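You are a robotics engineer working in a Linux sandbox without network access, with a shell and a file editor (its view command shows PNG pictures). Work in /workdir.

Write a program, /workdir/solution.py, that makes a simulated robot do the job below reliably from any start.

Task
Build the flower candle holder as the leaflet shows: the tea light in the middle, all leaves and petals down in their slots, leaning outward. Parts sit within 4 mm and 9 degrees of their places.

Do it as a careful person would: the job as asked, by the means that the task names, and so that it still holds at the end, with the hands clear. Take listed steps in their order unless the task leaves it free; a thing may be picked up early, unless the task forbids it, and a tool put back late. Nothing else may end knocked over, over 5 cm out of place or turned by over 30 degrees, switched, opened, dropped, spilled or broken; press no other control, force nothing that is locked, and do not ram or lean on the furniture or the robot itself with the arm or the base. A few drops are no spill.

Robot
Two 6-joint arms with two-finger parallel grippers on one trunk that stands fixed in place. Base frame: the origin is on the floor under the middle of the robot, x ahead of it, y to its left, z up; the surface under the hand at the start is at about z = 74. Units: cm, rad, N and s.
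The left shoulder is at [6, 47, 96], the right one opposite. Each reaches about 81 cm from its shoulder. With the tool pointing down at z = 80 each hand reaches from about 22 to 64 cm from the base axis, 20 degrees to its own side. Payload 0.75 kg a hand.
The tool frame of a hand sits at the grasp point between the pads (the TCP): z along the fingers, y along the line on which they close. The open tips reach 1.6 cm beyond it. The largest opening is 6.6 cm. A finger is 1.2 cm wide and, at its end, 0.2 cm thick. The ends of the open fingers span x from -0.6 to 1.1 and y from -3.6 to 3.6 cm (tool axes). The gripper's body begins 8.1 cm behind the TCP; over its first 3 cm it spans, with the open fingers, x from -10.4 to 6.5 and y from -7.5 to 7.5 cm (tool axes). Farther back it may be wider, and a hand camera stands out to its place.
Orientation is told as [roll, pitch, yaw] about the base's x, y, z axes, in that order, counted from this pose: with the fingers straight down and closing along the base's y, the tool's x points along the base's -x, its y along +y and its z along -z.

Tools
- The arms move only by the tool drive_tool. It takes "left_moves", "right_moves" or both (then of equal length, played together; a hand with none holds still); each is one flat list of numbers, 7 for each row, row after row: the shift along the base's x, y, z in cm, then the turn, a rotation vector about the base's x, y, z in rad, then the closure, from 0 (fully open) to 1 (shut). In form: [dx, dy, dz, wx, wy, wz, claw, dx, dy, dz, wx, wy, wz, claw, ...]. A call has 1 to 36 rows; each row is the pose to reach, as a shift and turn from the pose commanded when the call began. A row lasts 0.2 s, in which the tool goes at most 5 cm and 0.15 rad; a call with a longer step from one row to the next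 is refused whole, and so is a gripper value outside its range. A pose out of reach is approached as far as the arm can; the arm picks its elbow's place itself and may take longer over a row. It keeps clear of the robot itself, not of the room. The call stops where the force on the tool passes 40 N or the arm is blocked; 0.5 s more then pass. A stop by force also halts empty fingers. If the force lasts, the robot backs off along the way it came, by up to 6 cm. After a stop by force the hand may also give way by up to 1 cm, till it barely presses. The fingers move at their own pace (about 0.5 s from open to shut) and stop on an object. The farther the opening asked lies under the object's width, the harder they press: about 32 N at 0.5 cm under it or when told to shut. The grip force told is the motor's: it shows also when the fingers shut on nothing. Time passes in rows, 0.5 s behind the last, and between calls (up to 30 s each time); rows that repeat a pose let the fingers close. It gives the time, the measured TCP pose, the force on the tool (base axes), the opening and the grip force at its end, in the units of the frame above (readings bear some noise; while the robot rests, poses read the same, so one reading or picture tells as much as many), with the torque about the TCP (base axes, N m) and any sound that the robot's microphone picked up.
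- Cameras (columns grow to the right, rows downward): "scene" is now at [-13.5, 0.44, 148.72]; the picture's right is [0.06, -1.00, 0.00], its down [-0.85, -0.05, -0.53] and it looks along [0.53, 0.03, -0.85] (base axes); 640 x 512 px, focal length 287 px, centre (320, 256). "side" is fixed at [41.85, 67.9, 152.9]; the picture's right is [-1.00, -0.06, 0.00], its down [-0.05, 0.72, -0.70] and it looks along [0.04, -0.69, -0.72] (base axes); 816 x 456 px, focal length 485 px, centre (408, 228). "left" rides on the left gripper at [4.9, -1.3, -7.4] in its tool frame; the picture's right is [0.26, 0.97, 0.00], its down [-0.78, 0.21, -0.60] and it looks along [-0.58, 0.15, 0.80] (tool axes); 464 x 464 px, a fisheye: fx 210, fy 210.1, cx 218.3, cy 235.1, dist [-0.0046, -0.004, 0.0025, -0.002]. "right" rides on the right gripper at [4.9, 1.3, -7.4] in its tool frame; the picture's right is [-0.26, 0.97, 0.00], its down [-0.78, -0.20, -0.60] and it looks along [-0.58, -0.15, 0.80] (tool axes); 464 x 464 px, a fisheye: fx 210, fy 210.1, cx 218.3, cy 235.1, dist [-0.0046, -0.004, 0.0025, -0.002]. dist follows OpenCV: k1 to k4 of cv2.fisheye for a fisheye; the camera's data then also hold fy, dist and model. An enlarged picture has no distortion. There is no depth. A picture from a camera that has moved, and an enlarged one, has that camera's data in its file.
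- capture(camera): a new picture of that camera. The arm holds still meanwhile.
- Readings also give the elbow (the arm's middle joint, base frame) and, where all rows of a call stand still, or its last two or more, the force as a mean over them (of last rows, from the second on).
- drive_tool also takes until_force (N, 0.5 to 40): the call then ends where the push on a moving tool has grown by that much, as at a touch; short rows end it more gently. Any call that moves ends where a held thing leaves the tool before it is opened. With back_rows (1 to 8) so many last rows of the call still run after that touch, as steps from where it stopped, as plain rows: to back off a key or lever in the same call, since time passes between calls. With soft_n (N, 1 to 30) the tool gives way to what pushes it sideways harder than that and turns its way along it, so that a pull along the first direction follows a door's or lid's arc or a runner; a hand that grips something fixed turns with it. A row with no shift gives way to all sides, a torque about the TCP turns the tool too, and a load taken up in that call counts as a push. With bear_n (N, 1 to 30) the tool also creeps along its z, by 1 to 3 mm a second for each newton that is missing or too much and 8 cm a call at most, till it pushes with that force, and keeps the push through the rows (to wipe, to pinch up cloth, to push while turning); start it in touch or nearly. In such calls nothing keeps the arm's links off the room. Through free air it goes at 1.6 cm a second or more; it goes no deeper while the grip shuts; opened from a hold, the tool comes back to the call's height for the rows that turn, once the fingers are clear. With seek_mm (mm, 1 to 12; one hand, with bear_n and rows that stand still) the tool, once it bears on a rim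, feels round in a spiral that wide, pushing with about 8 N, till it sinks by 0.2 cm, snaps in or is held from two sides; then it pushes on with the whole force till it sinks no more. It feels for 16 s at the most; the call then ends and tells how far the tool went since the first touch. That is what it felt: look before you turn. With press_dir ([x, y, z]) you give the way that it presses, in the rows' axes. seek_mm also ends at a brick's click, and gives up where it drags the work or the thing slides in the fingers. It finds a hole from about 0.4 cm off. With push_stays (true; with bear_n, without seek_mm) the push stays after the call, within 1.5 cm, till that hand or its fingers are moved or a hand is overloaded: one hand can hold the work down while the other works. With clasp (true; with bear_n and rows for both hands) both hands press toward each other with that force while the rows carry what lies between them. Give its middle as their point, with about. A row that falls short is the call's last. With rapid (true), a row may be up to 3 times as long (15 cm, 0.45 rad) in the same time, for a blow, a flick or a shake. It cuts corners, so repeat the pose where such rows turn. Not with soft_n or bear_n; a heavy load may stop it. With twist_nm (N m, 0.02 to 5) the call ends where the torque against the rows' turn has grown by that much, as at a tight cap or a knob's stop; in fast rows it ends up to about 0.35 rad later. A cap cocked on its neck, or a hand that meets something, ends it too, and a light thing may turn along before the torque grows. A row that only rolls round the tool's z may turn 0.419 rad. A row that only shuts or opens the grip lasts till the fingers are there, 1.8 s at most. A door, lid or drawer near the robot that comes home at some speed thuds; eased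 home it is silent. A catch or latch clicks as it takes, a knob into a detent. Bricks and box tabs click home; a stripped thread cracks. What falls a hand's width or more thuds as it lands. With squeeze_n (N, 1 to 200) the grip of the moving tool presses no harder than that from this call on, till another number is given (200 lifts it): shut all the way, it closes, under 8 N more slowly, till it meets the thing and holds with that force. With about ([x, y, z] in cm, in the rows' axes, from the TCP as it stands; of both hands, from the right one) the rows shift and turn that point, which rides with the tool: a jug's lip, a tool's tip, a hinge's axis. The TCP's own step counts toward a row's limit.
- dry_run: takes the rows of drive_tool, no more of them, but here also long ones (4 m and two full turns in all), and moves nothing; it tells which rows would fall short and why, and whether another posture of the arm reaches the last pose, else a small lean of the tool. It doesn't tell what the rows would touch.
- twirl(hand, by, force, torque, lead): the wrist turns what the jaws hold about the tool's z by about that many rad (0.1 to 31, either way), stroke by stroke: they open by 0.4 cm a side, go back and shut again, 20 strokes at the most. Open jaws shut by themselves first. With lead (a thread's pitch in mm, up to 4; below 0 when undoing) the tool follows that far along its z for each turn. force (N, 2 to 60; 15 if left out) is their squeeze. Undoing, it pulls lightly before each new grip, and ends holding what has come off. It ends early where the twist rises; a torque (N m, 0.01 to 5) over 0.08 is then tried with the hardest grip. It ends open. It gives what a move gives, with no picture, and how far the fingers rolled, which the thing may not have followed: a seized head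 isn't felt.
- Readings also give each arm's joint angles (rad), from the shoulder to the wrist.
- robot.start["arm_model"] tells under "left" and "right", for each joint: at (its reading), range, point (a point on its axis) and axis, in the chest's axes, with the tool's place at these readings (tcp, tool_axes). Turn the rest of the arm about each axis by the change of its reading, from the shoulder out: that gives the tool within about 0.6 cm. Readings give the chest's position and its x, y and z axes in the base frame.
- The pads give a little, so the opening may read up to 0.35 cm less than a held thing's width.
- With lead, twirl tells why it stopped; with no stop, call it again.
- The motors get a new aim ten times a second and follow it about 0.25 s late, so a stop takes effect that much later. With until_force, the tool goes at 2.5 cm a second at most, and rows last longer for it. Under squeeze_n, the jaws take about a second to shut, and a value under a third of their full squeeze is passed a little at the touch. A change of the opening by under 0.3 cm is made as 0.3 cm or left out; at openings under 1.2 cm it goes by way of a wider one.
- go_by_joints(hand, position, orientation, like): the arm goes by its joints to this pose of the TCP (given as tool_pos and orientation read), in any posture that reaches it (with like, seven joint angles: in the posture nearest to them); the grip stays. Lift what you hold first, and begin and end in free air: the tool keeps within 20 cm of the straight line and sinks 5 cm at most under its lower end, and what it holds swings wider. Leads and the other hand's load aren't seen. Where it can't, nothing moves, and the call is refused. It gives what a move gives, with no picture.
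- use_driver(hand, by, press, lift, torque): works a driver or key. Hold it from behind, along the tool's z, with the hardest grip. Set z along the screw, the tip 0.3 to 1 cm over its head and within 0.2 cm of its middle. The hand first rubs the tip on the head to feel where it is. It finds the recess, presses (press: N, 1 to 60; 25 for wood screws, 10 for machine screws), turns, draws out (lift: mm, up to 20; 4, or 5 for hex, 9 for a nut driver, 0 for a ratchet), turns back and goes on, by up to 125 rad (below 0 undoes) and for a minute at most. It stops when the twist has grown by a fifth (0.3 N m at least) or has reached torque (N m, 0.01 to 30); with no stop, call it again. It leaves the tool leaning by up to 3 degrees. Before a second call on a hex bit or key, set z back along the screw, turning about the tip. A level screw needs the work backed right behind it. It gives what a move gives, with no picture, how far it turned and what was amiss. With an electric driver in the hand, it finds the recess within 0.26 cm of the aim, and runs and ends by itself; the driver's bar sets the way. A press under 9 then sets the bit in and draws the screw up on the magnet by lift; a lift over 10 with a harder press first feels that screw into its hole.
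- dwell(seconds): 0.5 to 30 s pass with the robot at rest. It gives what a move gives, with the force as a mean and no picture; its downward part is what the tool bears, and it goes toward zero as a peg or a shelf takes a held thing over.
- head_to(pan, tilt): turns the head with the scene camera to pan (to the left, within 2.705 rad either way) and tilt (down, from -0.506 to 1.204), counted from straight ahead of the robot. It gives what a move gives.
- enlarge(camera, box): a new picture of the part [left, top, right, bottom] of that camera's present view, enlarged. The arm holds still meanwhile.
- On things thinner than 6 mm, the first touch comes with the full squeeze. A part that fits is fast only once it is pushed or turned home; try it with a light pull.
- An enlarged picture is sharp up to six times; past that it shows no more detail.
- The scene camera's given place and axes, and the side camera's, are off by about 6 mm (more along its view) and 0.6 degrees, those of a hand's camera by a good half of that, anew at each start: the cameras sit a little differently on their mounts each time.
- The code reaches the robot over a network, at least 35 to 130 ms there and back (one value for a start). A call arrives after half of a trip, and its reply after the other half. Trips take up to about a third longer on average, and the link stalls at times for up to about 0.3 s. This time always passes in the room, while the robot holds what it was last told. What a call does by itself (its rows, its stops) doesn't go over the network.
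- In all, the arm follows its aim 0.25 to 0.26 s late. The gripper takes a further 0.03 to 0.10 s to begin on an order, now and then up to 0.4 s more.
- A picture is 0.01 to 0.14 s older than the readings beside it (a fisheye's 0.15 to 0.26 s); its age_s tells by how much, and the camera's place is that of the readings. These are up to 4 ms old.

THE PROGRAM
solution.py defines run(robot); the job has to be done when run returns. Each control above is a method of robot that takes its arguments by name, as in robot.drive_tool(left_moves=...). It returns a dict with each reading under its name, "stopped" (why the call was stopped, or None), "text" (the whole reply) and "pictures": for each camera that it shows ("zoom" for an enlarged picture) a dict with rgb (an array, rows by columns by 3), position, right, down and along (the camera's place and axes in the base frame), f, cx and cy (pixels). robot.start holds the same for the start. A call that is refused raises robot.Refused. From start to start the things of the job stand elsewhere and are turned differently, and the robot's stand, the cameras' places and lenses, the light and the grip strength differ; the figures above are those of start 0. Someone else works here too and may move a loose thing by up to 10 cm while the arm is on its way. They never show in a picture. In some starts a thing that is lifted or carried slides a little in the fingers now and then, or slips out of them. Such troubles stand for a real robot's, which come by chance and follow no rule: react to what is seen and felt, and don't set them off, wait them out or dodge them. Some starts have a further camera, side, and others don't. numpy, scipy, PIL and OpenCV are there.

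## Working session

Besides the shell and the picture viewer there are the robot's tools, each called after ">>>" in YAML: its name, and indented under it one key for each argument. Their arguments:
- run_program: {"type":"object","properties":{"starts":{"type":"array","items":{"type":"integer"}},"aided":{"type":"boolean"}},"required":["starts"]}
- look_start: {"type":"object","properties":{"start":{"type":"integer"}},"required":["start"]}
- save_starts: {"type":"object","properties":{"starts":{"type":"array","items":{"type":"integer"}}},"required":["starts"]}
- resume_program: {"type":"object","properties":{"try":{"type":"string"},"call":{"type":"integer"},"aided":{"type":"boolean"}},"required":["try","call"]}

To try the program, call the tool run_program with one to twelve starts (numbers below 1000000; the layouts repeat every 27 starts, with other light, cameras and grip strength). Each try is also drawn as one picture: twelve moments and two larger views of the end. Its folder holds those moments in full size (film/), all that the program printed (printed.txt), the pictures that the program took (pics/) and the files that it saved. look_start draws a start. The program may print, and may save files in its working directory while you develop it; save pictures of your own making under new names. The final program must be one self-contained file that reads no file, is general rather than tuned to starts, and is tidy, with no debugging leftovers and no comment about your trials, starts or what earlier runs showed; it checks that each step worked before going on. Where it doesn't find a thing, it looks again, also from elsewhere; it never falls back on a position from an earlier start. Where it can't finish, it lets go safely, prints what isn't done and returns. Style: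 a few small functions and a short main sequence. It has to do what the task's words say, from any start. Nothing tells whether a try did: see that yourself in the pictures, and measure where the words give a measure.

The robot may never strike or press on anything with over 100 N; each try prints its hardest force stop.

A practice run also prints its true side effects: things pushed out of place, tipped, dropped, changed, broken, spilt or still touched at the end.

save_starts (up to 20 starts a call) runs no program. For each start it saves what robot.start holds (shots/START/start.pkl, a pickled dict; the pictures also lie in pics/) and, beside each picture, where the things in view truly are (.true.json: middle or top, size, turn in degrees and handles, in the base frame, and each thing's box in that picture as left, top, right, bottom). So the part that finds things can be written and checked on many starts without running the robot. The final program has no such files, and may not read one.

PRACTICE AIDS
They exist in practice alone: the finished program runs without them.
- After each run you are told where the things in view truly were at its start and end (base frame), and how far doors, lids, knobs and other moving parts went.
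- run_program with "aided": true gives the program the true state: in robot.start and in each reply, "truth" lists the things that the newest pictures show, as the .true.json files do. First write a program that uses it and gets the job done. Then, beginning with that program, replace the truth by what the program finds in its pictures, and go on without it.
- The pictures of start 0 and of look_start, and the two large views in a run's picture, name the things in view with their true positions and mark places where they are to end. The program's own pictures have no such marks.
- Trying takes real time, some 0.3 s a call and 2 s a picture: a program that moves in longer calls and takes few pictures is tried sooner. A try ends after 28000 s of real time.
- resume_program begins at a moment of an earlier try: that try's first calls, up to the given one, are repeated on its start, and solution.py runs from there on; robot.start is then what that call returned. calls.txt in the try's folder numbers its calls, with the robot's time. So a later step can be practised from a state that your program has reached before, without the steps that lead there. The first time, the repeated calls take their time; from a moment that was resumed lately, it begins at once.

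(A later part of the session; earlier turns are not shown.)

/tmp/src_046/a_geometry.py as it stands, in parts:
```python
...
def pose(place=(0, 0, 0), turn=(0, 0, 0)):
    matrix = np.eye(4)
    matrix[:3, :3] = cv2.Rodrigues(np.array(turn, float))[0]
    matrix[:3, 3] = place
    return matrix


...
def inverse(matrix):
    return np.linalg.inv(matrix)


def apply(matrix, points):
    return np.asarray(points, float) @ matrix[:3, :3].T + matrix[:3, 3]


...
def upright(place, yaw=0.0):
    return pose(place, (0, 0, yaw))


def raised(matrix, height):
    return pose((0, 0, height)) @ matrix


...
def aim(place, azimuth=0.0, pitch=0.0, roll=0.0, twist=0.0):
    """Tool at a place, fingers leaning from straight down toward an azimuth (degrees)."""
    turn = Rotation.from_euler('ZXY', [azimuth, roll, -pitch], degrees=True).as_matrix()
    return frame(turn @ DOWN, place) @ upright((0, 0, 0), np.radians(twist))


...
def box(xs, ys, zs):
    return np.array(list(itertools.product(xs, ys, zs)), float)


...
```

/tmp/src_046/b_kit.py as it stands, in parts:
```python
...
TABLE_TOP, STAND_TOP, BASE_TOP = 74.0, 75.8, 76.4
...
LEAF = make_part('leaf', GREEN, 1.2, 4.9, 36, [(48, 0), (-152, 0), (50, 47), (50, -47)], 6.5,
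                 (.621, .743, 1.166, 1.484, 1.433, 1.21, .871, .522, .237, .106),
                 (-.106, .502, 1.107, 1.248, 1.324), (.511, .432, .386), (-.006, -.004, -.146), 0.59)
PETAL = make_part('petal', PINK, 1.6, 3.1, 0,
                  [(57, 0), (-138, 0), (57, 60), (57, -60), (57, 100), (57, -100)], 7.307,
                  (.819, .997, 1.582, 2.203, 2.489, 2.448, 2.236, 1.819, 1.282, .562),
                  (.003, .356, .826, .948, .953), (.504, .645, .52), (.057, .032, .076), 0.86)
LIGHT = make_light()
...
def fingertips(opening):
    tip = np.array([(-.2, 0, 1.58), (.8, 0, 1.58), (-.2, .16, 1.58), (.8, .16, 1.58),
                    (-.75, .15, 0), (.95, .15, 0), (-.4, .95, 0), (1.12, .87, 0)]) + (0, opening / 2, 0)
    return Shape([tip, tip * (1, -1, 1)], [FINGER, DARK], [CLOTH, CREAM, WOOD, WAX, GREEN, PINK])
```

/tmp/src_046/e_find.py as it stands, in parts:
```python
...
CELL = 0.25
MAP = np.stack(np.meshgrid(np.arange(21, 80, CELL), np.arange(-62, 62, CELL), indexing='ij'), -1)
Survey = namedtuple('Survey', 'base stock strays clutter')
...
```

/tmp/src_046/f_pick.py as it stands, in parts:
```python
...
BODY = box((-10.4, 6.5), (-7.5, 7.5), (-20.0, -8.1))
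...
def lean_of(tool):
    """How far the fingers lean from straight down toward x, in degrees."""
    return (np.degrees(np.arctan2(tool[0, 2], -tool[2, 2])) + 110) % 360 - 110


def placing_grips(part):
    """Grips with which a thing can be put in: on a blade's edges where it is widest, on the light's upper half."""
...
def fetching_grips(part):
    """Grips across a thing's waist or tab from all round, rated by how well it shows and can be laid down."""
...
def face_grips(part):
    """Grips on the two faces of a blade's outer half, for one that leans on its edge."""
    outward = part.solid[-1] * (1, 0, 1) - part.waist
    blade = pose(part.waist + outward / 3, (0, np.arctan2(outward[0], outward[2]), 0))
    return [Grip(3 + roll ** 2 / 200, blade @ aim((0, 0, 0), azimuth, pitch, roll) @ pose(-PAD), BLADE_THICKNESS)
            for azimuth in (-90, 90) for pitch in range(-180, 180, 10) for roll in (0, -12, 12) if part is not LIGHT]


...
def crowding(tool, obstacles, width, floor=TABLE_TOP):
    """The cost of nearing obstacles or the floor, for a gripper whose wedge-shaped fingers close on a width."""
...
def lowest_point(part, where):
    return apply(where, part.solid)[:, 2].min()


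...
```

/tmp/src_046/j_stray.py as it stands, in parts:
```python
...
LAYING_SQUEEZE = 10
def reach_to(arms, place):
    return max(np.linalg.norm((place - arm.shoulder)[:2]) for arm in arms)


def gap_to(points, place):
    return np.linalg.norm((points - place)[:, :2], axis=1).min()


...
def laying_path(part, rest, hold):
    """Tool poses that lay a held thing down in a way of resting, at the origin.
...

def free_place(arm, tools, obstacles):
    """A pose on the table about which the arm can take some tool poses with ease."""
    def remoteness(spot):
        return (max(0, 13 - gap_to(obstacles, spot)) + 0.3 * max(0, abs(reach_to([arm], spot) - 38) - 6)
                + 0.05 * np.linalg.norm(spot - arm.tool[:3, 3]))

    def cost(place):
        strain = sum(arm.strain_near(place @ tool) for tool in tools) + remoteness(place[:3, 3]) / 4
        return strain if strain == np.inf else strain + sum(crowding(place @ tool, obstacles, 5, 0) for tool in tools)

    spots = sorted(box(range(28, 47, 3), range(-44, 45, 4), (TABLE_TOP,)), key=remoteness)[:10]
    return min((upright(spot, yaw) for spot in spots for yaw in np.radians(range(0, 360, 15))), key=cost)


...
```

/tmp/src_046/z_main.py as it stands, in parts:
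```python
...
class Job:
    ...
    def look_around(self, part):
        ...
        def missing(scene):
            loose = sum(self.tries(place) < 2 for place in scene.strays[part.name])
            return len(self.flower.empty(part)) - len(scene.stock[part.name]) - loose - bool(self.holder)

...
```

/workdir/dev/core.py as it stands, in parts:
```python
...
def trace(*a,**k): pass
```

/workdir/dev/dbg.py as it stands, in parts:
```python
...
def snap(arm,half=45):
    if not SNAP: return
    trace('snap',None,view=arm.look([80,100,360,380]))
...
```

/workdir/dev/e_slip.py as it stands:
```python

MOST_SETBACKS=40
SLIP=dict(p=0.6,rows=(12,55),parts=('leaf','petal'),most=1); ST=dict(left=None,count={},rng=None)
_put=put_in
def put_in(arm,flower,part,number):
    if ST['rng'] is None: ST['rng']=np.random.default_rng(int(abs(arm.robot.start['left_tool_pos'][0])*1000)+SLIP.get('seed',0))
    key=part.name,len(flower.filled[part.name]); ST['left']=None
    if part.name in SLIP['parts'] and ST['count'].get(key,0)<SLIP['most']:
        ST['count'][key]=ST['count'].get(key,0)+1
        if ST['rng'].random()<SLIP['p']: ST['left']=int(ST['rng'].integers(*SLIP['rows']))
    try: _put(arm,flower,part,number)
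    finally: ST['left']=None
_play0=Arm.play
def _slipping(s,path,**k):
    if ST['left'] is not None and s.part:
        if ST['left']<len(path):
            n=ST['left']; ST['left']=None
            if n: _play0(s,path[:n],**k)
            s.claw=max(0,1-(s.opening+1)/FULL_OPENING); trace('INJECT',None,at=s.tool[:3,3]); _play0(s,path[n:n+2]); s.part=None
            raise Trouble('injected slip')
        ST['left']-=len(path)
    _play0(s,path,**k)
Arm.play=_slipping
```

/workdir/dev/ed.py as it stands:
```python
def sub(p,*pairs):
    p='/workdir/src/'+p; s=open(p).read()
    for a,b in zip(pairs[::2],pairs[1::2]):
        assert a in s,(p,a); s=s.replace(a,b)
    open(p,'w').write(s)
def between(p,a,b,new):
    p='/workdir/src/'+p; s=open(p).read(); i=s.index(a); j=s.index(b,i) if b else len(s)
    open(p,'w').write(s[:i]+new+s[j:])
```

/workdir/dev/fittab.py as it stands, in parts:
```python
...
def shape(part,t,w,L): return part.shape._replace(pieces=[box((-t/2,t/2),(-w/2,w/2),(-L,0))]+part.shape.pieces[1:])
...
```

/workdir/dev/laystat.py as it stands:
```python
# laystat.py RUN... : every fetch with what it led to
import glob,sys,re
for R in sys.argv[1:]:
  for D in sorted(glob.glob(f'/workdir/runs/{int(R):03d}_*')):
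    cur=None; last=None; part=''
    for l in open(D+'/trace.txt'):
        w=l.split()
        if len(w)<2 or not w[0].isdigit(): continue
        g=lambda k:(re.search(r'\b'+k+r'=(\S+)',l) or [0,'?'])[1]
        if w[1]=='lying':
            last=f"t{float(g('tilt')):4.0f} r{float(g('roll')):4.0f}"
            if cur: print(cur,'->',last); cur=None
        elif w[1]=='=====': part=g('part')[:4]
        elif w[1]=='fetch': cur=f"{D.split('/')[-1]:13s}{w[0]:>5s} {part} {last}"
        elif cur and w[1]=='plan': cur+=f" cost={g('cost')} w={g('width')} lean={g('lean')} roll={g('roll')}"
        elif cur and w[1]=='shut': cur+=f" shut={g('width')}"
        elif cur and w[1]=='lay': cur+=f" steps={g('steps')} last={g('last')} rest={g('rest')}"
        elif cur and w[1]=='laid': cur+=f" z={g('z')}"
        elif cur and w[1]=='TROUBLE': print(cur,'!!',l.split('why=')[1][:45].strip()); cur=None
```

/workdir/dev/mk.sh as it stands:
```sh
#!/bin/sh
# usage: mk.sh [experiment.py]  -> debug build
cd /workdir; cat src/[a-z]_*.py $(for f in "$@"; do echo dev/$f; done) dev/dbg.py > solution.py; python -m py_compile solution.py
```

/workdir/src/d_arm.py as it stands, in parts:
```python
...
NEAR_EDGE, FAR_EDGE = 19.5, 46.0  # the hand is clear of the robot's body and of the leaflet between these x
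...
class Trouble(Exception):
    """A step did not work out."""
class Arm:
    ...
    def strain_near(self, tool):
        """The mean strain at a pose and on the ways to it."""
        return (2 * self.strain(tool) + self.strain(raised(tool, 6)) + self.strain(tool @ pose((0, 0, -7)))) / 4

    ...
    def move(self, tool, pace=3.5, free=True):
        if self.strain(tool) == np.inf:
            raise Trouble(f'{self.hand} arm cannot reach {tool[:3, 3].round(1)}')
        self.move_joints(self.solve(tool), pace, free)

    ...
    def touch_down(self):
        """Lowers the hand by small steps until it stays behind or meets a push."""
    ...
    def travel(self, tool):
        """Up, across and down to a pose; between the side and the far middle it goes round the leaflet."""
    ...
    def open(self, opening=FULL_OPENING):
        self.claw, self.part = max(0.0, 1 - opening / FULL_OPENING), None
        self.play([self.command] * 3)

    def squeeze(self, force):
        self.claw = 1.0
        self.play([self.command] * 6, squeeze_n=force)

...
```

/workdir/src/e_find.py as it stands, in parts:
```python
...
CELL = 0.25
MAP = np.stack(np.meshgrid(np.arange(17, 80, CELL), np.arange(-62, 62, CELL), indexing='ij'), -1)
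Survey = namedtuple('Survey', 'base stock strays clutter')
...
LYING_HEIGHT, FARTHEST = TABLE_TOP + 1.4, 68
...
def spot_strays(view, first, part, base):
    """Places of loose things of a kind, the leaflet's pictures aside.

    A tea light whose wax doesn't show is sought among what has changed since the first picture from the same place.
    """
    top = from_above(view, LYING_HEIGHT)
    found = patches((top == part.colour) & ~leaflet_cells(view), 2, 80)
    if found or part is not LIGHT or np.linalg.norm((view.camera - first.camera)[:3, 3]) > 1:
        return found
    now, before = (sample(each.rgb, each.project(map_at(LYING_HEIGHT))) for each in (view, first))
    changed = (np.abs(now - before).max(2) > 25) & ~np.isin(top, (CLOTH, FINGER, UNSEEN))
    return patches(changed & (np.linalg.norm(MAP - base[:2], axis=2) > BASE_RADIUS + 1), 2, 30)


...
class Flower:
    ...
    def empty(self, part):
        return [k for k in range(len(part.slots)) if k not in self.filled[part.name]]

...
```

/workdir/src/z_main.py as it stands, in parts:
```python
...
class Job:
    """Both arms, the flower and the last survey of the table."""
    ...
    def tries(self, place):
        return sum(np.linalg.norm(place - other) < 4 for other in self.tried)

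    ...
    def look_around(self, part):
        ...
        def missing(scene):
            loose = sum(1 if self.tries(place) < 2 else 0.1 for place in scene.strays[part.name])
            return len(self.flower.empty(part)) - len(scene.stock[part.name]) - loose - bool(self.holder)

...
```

View /tmp/m.png

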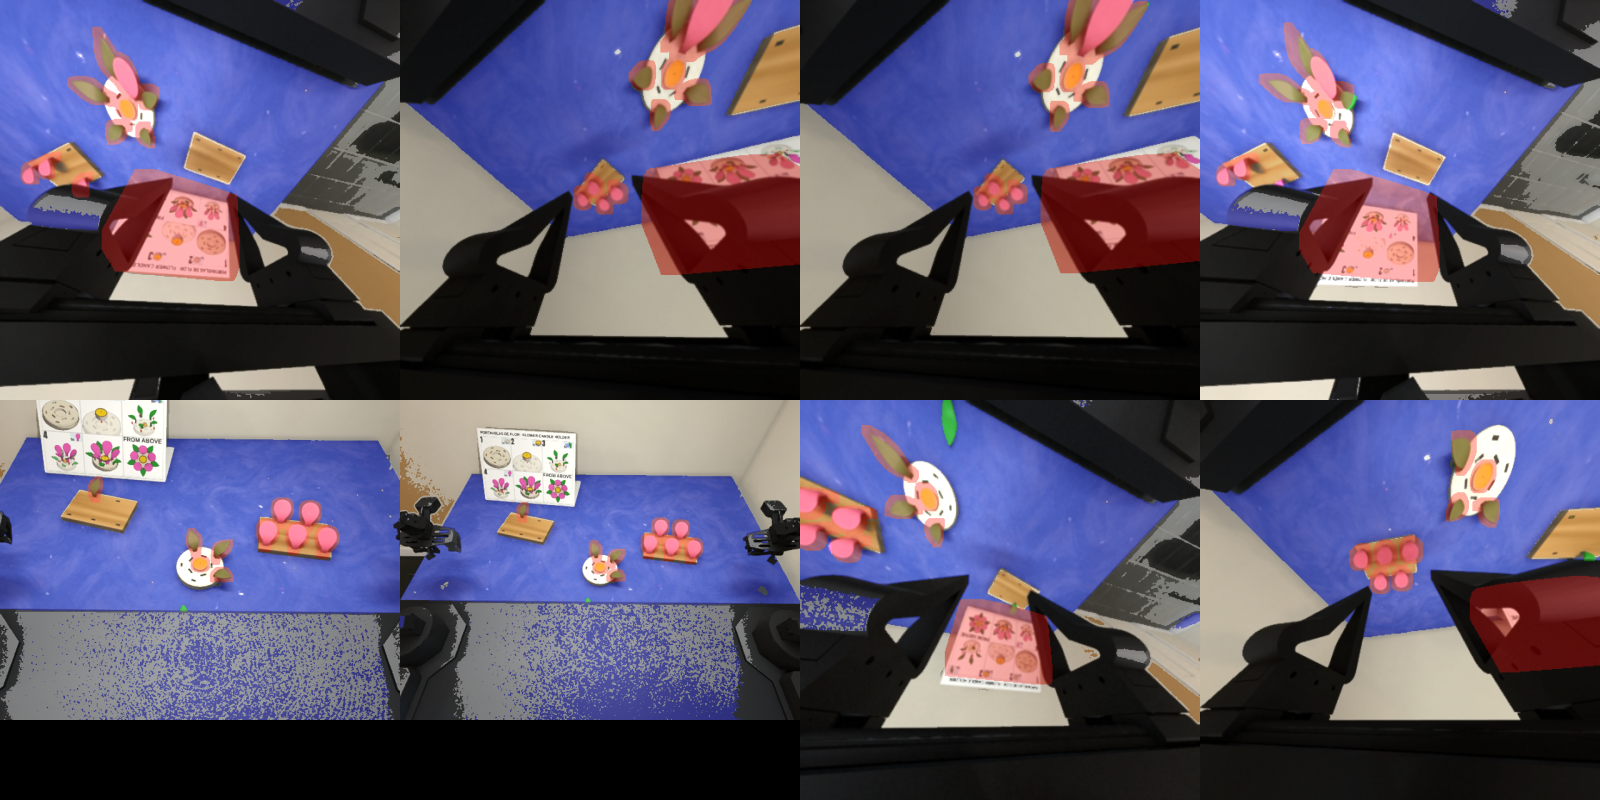

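```bash
cd /workdir; cp /tmp/src_046/e_find.py /tmp/src_046/z_main.py src/; cat > dev/_e.py <<'EOF'
from ed import *
sub('e_find.py', "np.arange(21, 80, CELL)", "np.arange(17, 80, CELL)",
'''    """Places of loose things of a kind, the leaflet's pictures aside.
''', '''    """Places of loose things of a kind, the leaflet's pictures aside. A hand's picture counts for the near half only.
''',
'''    if found or part is not LIGHT or np.linalg.norm((view.camera - first.camera)[:3, 3]) > 1:
        return found
''', '''    if np.linalg.norm((view.camera - first.camera)[:3, 3]) > 1:
        return [place for place in found if place[0] < FAR_EDGE + 4]
    if found or part is not LIGHT:
        return found
''')
sub('z_main.py',
"loose = sum(self.tries(place) < 2 for place in scene.strays[part.name])",
"loose = sum(1 if self.tries(place) < 2 else 0.1 for place in scene.strays[part.name])")
between('j_stray.py', 'def free_place(', None, '''def tipped(part, rest, hold, slope):
    """The tool's pose that brings a held thing as near to a way of resting as it can at a given slope (degrees)."""
    fingers = (rest @ hold)[:3, 2]
    axis, excess = np.cross(fingers, (0, 0, -1)), max(0, np.arccos(-fingers[2].clip(-1, 1)) - np.radians(slope))
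    where = pose(turn=excess * axis / (np.linalg.norm(axis) + 1e-9)) @ rest
    return raised(where, -lowest_point(part, where)) @ hold


def laying_paths(part, hold):
    """Ways to lay a held thing down, the most useful first. A blade held by its faces is rolled onto its back."""
    if part is not LIGHT and abs(hold[1, 1]) < 0.7:
        paths = [[tipped(part, part.rests[1], hold, 45)]]
    else:
        paths = sorted((laying_path(part, rest, hold) for rest in part.rests[:2]), key=lambda path: max(len(path), 10))
    return paths + [[tipped(part, part.rests[0], hold, 10)]]


def free_place(arm, tools, obstacles):
    """A pose on the table about which the arm can take some tool poses with ease, or None."""
    def remoteness(spot):
        return (max(0, 13 - gap_to(obstacles, spot)) + 0.3 * max(0, abs(reach_to([arm], spot) - 38) - 6)
                + 0.05 * np.linalg.norm(spot - arm.tool[:3, 3]))

    def cost(place):
        strain = sum(arm.strain_near(place @ tool) for tool in tools) + remoteness(place[:3, 3]) / 4
        return strain if strain == np.inf else strain + sum(crowding(place @ tool, obstacles, 5, 0) for tool in tools)

    spots = sorted(box(range(31, 47, 3), range(-44, 45, 4), (TABLE_TOP,)), key=remoteness)[:10]
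    place = min((upright(spot, yaw) for spot in spots for yaw in np.radians(range(0, 360, 15))), key=cost)
    return place if cost(place) < np.inf else None


def lay_down(arm, obstacles):
    """Lays the held thing on a free part of the table: ready to be taken or, failing that, ready to be turned."""
    again = aim((0, 0, 2.5), 0, 10 if arm.part is LIGHT else -38)
    for path in laying_paths(arm.part, arm.hold):
        place = free_place(arm, [path[0], path[len(path) // 2], path[-1], again], obstacles)
        if place is not None:
            break
    else:
        raise Trouble(f'there is no room for the {arm.part.name}')
    trace('lay', place, lean=lean_of(arm.part.rests[0] @ arm.hold), steps=len(path), first=lean_of(path[0]), last=lean_of(path[-1]), rest=round(float(np.degrees(np.arccos((path[-1] @ inverse(arm.hold))[2, 2])))))
    arm.travel(raised(place, 1.5) @ path[0])
    if len(path) > 1:
        arm.squeeze(LAYING_SQUEEZE)
    for tool in path[1:]:
        arm.move(raised(place, 0.8) @ tool, 0.7, free=False)
        trace('  laying', None, width=arm.opening, force=arm.reading[arm.hand + '_force'][2], z=(arm.tool - place @ tool)[2, 3], snap=snap(arm))
    arm.touch_down()
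    trace('  laid', None, z=(arm.tool - place @ path[-1])[2, 3], snap=snap(arm))
    arm.open(arm.opening + 1.5)
    up_along_pads = (0, 0, 1) - arm.tool[2, 1] * arm.tool[:3, 1]
    arm.move(pose(4 * up_along_pads) @ arm.tool, 1)
    return np.r_[place[:2, 3], LYING_HEIGHT]
''')
EOF
cd dev; python _e.py; cat > /tmp/a.py <<'EOF'
import sys; sys.path.insert(0,'/workdir/dev')
from core import *
from scipy.spatial import ConvexHull
def com(part):
    rng=np.random.default_rng(0); P=part.solid; X=rng.uniform(P.min(0),P.max(0),(200000,3)); ins=np.zeros(len(X),bool)
    for pc in part.shape.pieces:
        try: e=ConvexHull(pc).equations
        except Exception: continue
        m=(X>=pc.min(0)).all(1)&(X<=pc.max(0)).all(1); i=np.nonzero(m)[0]; ins[i[(X[i]@e[:,:3].T+e[:,3]<=0).all(1)]]=True
    return X[ins].mean(0)
def settle(P,up):
    h=lambda u:-(P@u).min()
    for _ in range(600):
        a=np.cross(up,[.3,.5,.8]);a/=np.linalg.norm(a);b=np.cross(up,a)
        C=[up+.01*(np.cos(t)*a+np.sin(t)*b) for t in np.linspace(0,6.28,48)]; C=[c/np.linalg.norm(c) for c in C]
        c=min(C,key=h)
        if h(c)>=h(up): break
        up=c
    return up
for part in (LEAF,PETAL):
    c=com(part); P=np.vstack(part.shape.pieces)-c; print(part.name,c)
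    for rest in part.rests[2::2]:
        W=raised(rest,74)
        G=sorted([g for g in face_grips(part) if (W@g.hold)[2,2]<-.6],key=lambda g:g.cost+4*(1+(W@g.hold)[2,2])+crowding(W@g.hold,np.array([[99,99,99.]]),g.width))
        for g in G[:60:6]:
            t=laying_paths(part,g.hold)[0][0]; w=t@inverse(g.hold); u=settle(P,w[2,:3])
            print(f' hold11={g.hold[1,1]:.2f} slope0={np.degrees(np.arccos(-(W@g.hold)[2,2])):.0f} release tilt={np.degrees(np.arccos(w[2,2])):.0f} roll={np.degrees(np.arcsin(w[2,1])):.0f} body={apply(t,BODY)[:,2].min():.1f} tips={apply(t,fingertips(2).pieces)[...,2].min():.1f} -> tilt={np.degrees(np.arccos(u[2])):.0f} roll={np.degrees(np.arcsin(u[1])):.0f}')
print([round(min(abs(g.hold[1,1]) for g in fetching_grips(p)+placing_grips(p)),2) for p in (LEAF,PETAL)],max(abs(g.hold[1,1]) for g in face_grips(LEAF)))
EOF
python /tmp/a.py
```

```text
leaf [ 1.279 -0.003  1.951]
 hold11=0.00 slope0=37 release tilt=136 roll=44 body=1.6 tips=-0.3 -> tilt=147 roll=-0
 hold11=0.00 slope0=32 release tilt=136 roll=41 body=0.4 tips=-0.2 -> tilt=148 roll=-0
 hold11=0.00 slope0=35 release tilt=138 roll=35 body=0.9 tips=0.0 -> tilt=148 roll=-0
 hold11=0.00 slope0=41 release tilt=134 roll=43 body=1.6 tips=-0.2 -> tilt=147 roll=0
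 hold11=0.00 slope0=37 release tilt=130 roll=47 body=1.1 tips=-0.2 -> tilt=148 roll=0
 hold11=0.00 slope0=46 release tilt=149 roll=31 body=1.5 tips=-0.4 -> tilt=148 roll=0
 hold11=0.00 slope0=49 release tilt=150 roll=23 body=2.2 tips=0.1 -> tilt=147 roll=-0
 hold11=0.00 slope0=52 release tilt=119 roll=43 body=2.4 tips=0.3 -> tilt=141 roll=0
 hold11=-0.00 slope0=52 release tilt=119 roll=43 body=2.1 tips=0.3 -> tilt=141 roll=0
petal [1.583 0.004 3.159]
 hold11=0.00 slope0=28 release tilt=127 roll=45 body=2.4 tips=0.6 -> tilt=138 roll=-0
 hold11=0.00 slope0=32 release tilt=138 roll=41 body=2.3 tips=0.4 -> tilt=137 roll=-0
 hold11=-0.00 slope0=24 release tilt=129 roll=48 body=1.9 tips=0.5 -> tilt=138 roll=-0
 hold11=0.00 slope0=30 release tilt=128 roll=43 body=2.4 tips=0.5 -> tilt=138 roll=0
 hold11=0.00 slope0=32 release tilt=139 roll=41 body=1.1 tips=0.5 -> tilt=138 roll=-0
 hold11=-0.00 slope0=37 release tilt=119 roll=41 body=0.9 tips=0.6 -> tilt=137 roll=-0
 hold11=0.00 slope0=37 release tilt=119 roll=41 body=1.9 tips=0.6 -> tilt=137 roll=-0
 hold11=0.00 slope0=47 release tilt=149 roll=27 body=2.0 tips=0.3 -> tilt=137 roll=-0
 hold11=0.00 slope0=53 release tilt=100 roll=35 body=3.3 tips=1.2 -> tilt=138 roll=-0
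 hold11=0.00 slope0=49 release tilt=110 roll=35 body=2.8 tips=0.8 -> tilt=137 roll=0
 hold11=0.00 slope0=10 release tilt=122 roll=45 body=2.5 tips=0.7 -> tilt=138 roll=-0
 hold11=0.00 slope0=19 release tilt=113 roll=39 body=2.3 tips=0.8 -> tilt=138 roll=0
 hold11=0.00 slope0=35 release tilt=138 roll=41 body=2.0 tips=0.4 -> tilt=137 roll=-0
 hold11=-0.00 slope0=10 release tilt=122 roll=45 body=1.9 tips=0.6 -> tilt=138 roll=-0
 hold11=0.00 slope0=15 release tilt=128 roll=43 body=2.4 tips=0.5 -> tilt=138 roll=0
 hold11=0.00 slope0=21 release tilt=110 roll=43 body=3.0 tips=1.0 -> tilt=138 roll=-0
 hold11=-0.00 slope0=27 release tilt=129 roll=48 body=1.9 tips=0.5 -> tilt=138 roll=-0
 hold11=0.00 slope0=33 release tilt=141 roll=36 body=2.4 tips=0.3 -> tilt=137 roll=-0
 hold11=0.00 slope0=39 release tilt=100 roll=35 body=3.3 tips=1.2 -> tilt=138 roll=-0
 hold11=0.00 slope0=53 release tilt=154 roll=25 body=2.0 tips=0.0 -> tilt=137 roll=-0
[np.float64(0.9), np.float64(0.9)] 7.771561172376096e-16
```

```bash
cd /workdir/dev; cat > _e.py <<'EOF'
from ed import *
sub('j_stray.py', "hold, 45)]]", "hold, 38)]]",
"[[tipped(part, part.rests[0], hold, 10)]]", "[[tipped(part, aim((0, 0, 0), 0, 10) @ inverse(hold), hold, 10)]]")
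EOF
python _e.py; python /tmp/a.py | cut -d' ' -f3- | head -32; sed -n 1,12p ../runs/048_start207/calls.txt >/dev/null; grep -n "lying\|=====\|survey" ../runs/048_start207/trace.txt | awk -F'[: ]' '$2>135&&$2<200' | cut -c1-150; grep " base " ../runs/048_start207/trace.txt | tail -2 | cut -c1-150; grep "=====" ../runs/048_start207/trace.txt | head -4
```

```text
1.279 -0.003  1.951]
slope0=37 release tilt=130 roll=50 body=3.2 tips=-0.1 -> tilt=148 roll=0
slope0=32 release tilt=130 roll=45 body=2.2 tips=-0.0 -> tilt=148 roll=0
slope0=35 release tilt=132 roll=38 body=2.7 tips=0.2 -> tilt=148 roll=-0
slope0=41 release tilt=128 roll=50 body=3.2 tips=-0.0 -> tilt=147 roll=0
slope0=37 release tilt=124 roll=54 body=2.8 tips=-0.0 -> tilt=142 roll=0
slope0=46 release tilt=144 roll=35 body=3.1 tips=-0.2 -> tilt=147 roll=-0
slope0=49 release tilt=144 roll=25 body=3.8 tips=0.3 -> tilt=147 roll=-0
slope0=52 release tilt=113 roll=49 body=4.0 tips=0.5 -> tilt=142 roll=0
slope0=52 release tilt=113 roll=49 body=3.8 tips=0.5 -> tilt=142 roll=0
0.004 3.159]
slope0=28 release tilt=122 roll=52 body=4.1 tips=0.8 -> tilt=137 roll=-0
slope0=32 release tilt=134 roll=46 body=4.0 tips=0.6 -> tilt=137 roll=0
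slope0=24 release tilt=125 roll=54 body=3.6 tips=0.8 -> tilt=138 roll=-0
slope0=30 release tilt=124 roll=50 body=4.0 tips=0.8 -> tilt=138 roll=-0
slope0=32 release tilt=134 roll=45 body=2.9 tips=0.7 -> tilt=138 roll=0
slope0=37 release tilt=114 roll=48 body=2.8 tips=0.9 -> tilt=138 roll=-0
slope0=37 release tilt=114 roll=48 body=3.7 tips=0.9 -> tilt=138 roll=-0
slope0=47 release tilt=143 roll=29 body=3.7 tips=0.5 -> tilt=137 roll=-0
slope0=53 release tilt=94 roll=39 body=5.1 tips=1.5 -> tilt=137 roll=-0
slope0=49 release tilt=104 roll=40 body=4.5 tips=1.2 -> tilt=138 roll=0
slope0=10 release tilt=117 roll=52 body=4.2 tips=0.9 -> tilt=138 roll=-0
slope0=19 release tilt=108 roll=46 body=4.1 tips=1.1 -> tilt=138 roll=-0
slope0=35 release tilt=134 roll=46 body=3.7 tips=0.6 -> tilt=137 roll=0
slope0=10 release tilt=117 roll=52 body=3.7 tips=0.9 -> tilt=138 roll=-0
slope0=15 release tilt=124 roll=50 body=4.0 tips=0.8 -> tilt=138 roll=-0
slope0=21 release tilt=105 roll=49 body=4.7 tips=1.2 -> tilt=137 roll=0
slope0=27 release tilt=125 roll=54 body=3.6 tips=0.8 -> tilt=138 roll=-0
slope0=33 release tilt=137 roll=41 body=4.0 tips=0.5 -> tilt=138 roll=0
slope0=39 release tilt=94 roll=39 body=5.1 tips=1.5 -> tilt=137 roll=-0
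slope0=53 release tilt=151 roll=29 body=3.7 tips=0.2 -> tilt=138 roll=-0
7.771561172376096e-16
71:141 survey  base=[34.25  0.   76.4 ] stock=[0, 3, 5] strays=[0, [[23.0, 21.0]], 0]
73:145 lying [25.54 21.52 76.16] [  44.9 -148.6   11.5] share=0.96 tilt=154.20 roll=-0.92 low=74.19
74:145 =====  part=leaf* cost=12.00 number=None ready=False hand=left
99:182 lying [30.9  25.17 75.29] [-70.2   0.4  63.2] share=0.98 tilt=66.13 roll=-47.51 low=74.15
100:182 =====  part=leaf* cost=16.18 number=None ready=False hand=left
61 base [34.51 -0.76 76.47] [-1.6 -0.  12.5] share=0.98 moved=[ 1.51 -0.76  0.07] yaw=0.00
100 base [34.38 -0.74 76.46] [-1.   0.1 12.6] share=1.00 moved=[-0.11 -0.01  0.02] yaw=2.00
44 =====  part=tea light* cost=0.16 number=0 ready=True hand=left
84 =====  part=leaf cost=0.02 number=3
121 =====  part=leaf cost=1.80 number=1
145 =====  part=leaf* cost=12.00 number=None ready=False hand=left
```

```bash
cd /workdir; cat > dev/e_s3.py <<'EOF'
SLIP.update(p=1, rows=(8,60), parts=('leaf',), most=1, seed=11)
MOST_SETBACKS=18
_step=Job.step
def _step2(s):
    if not s.flower.empty(LEAF): s.done=True; return
    _step(s)
Job.step=_step2
_print=print
def print(*a,**k):
    if 'file' in k or not (a and (a[0]=='Setback:' or (len(a)>1 and a[1]=='!!'))): _print(*a,**k)
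EOF
sh dev/mk.sh e_slip.py e_s3.py
```

```text
(no output)
```

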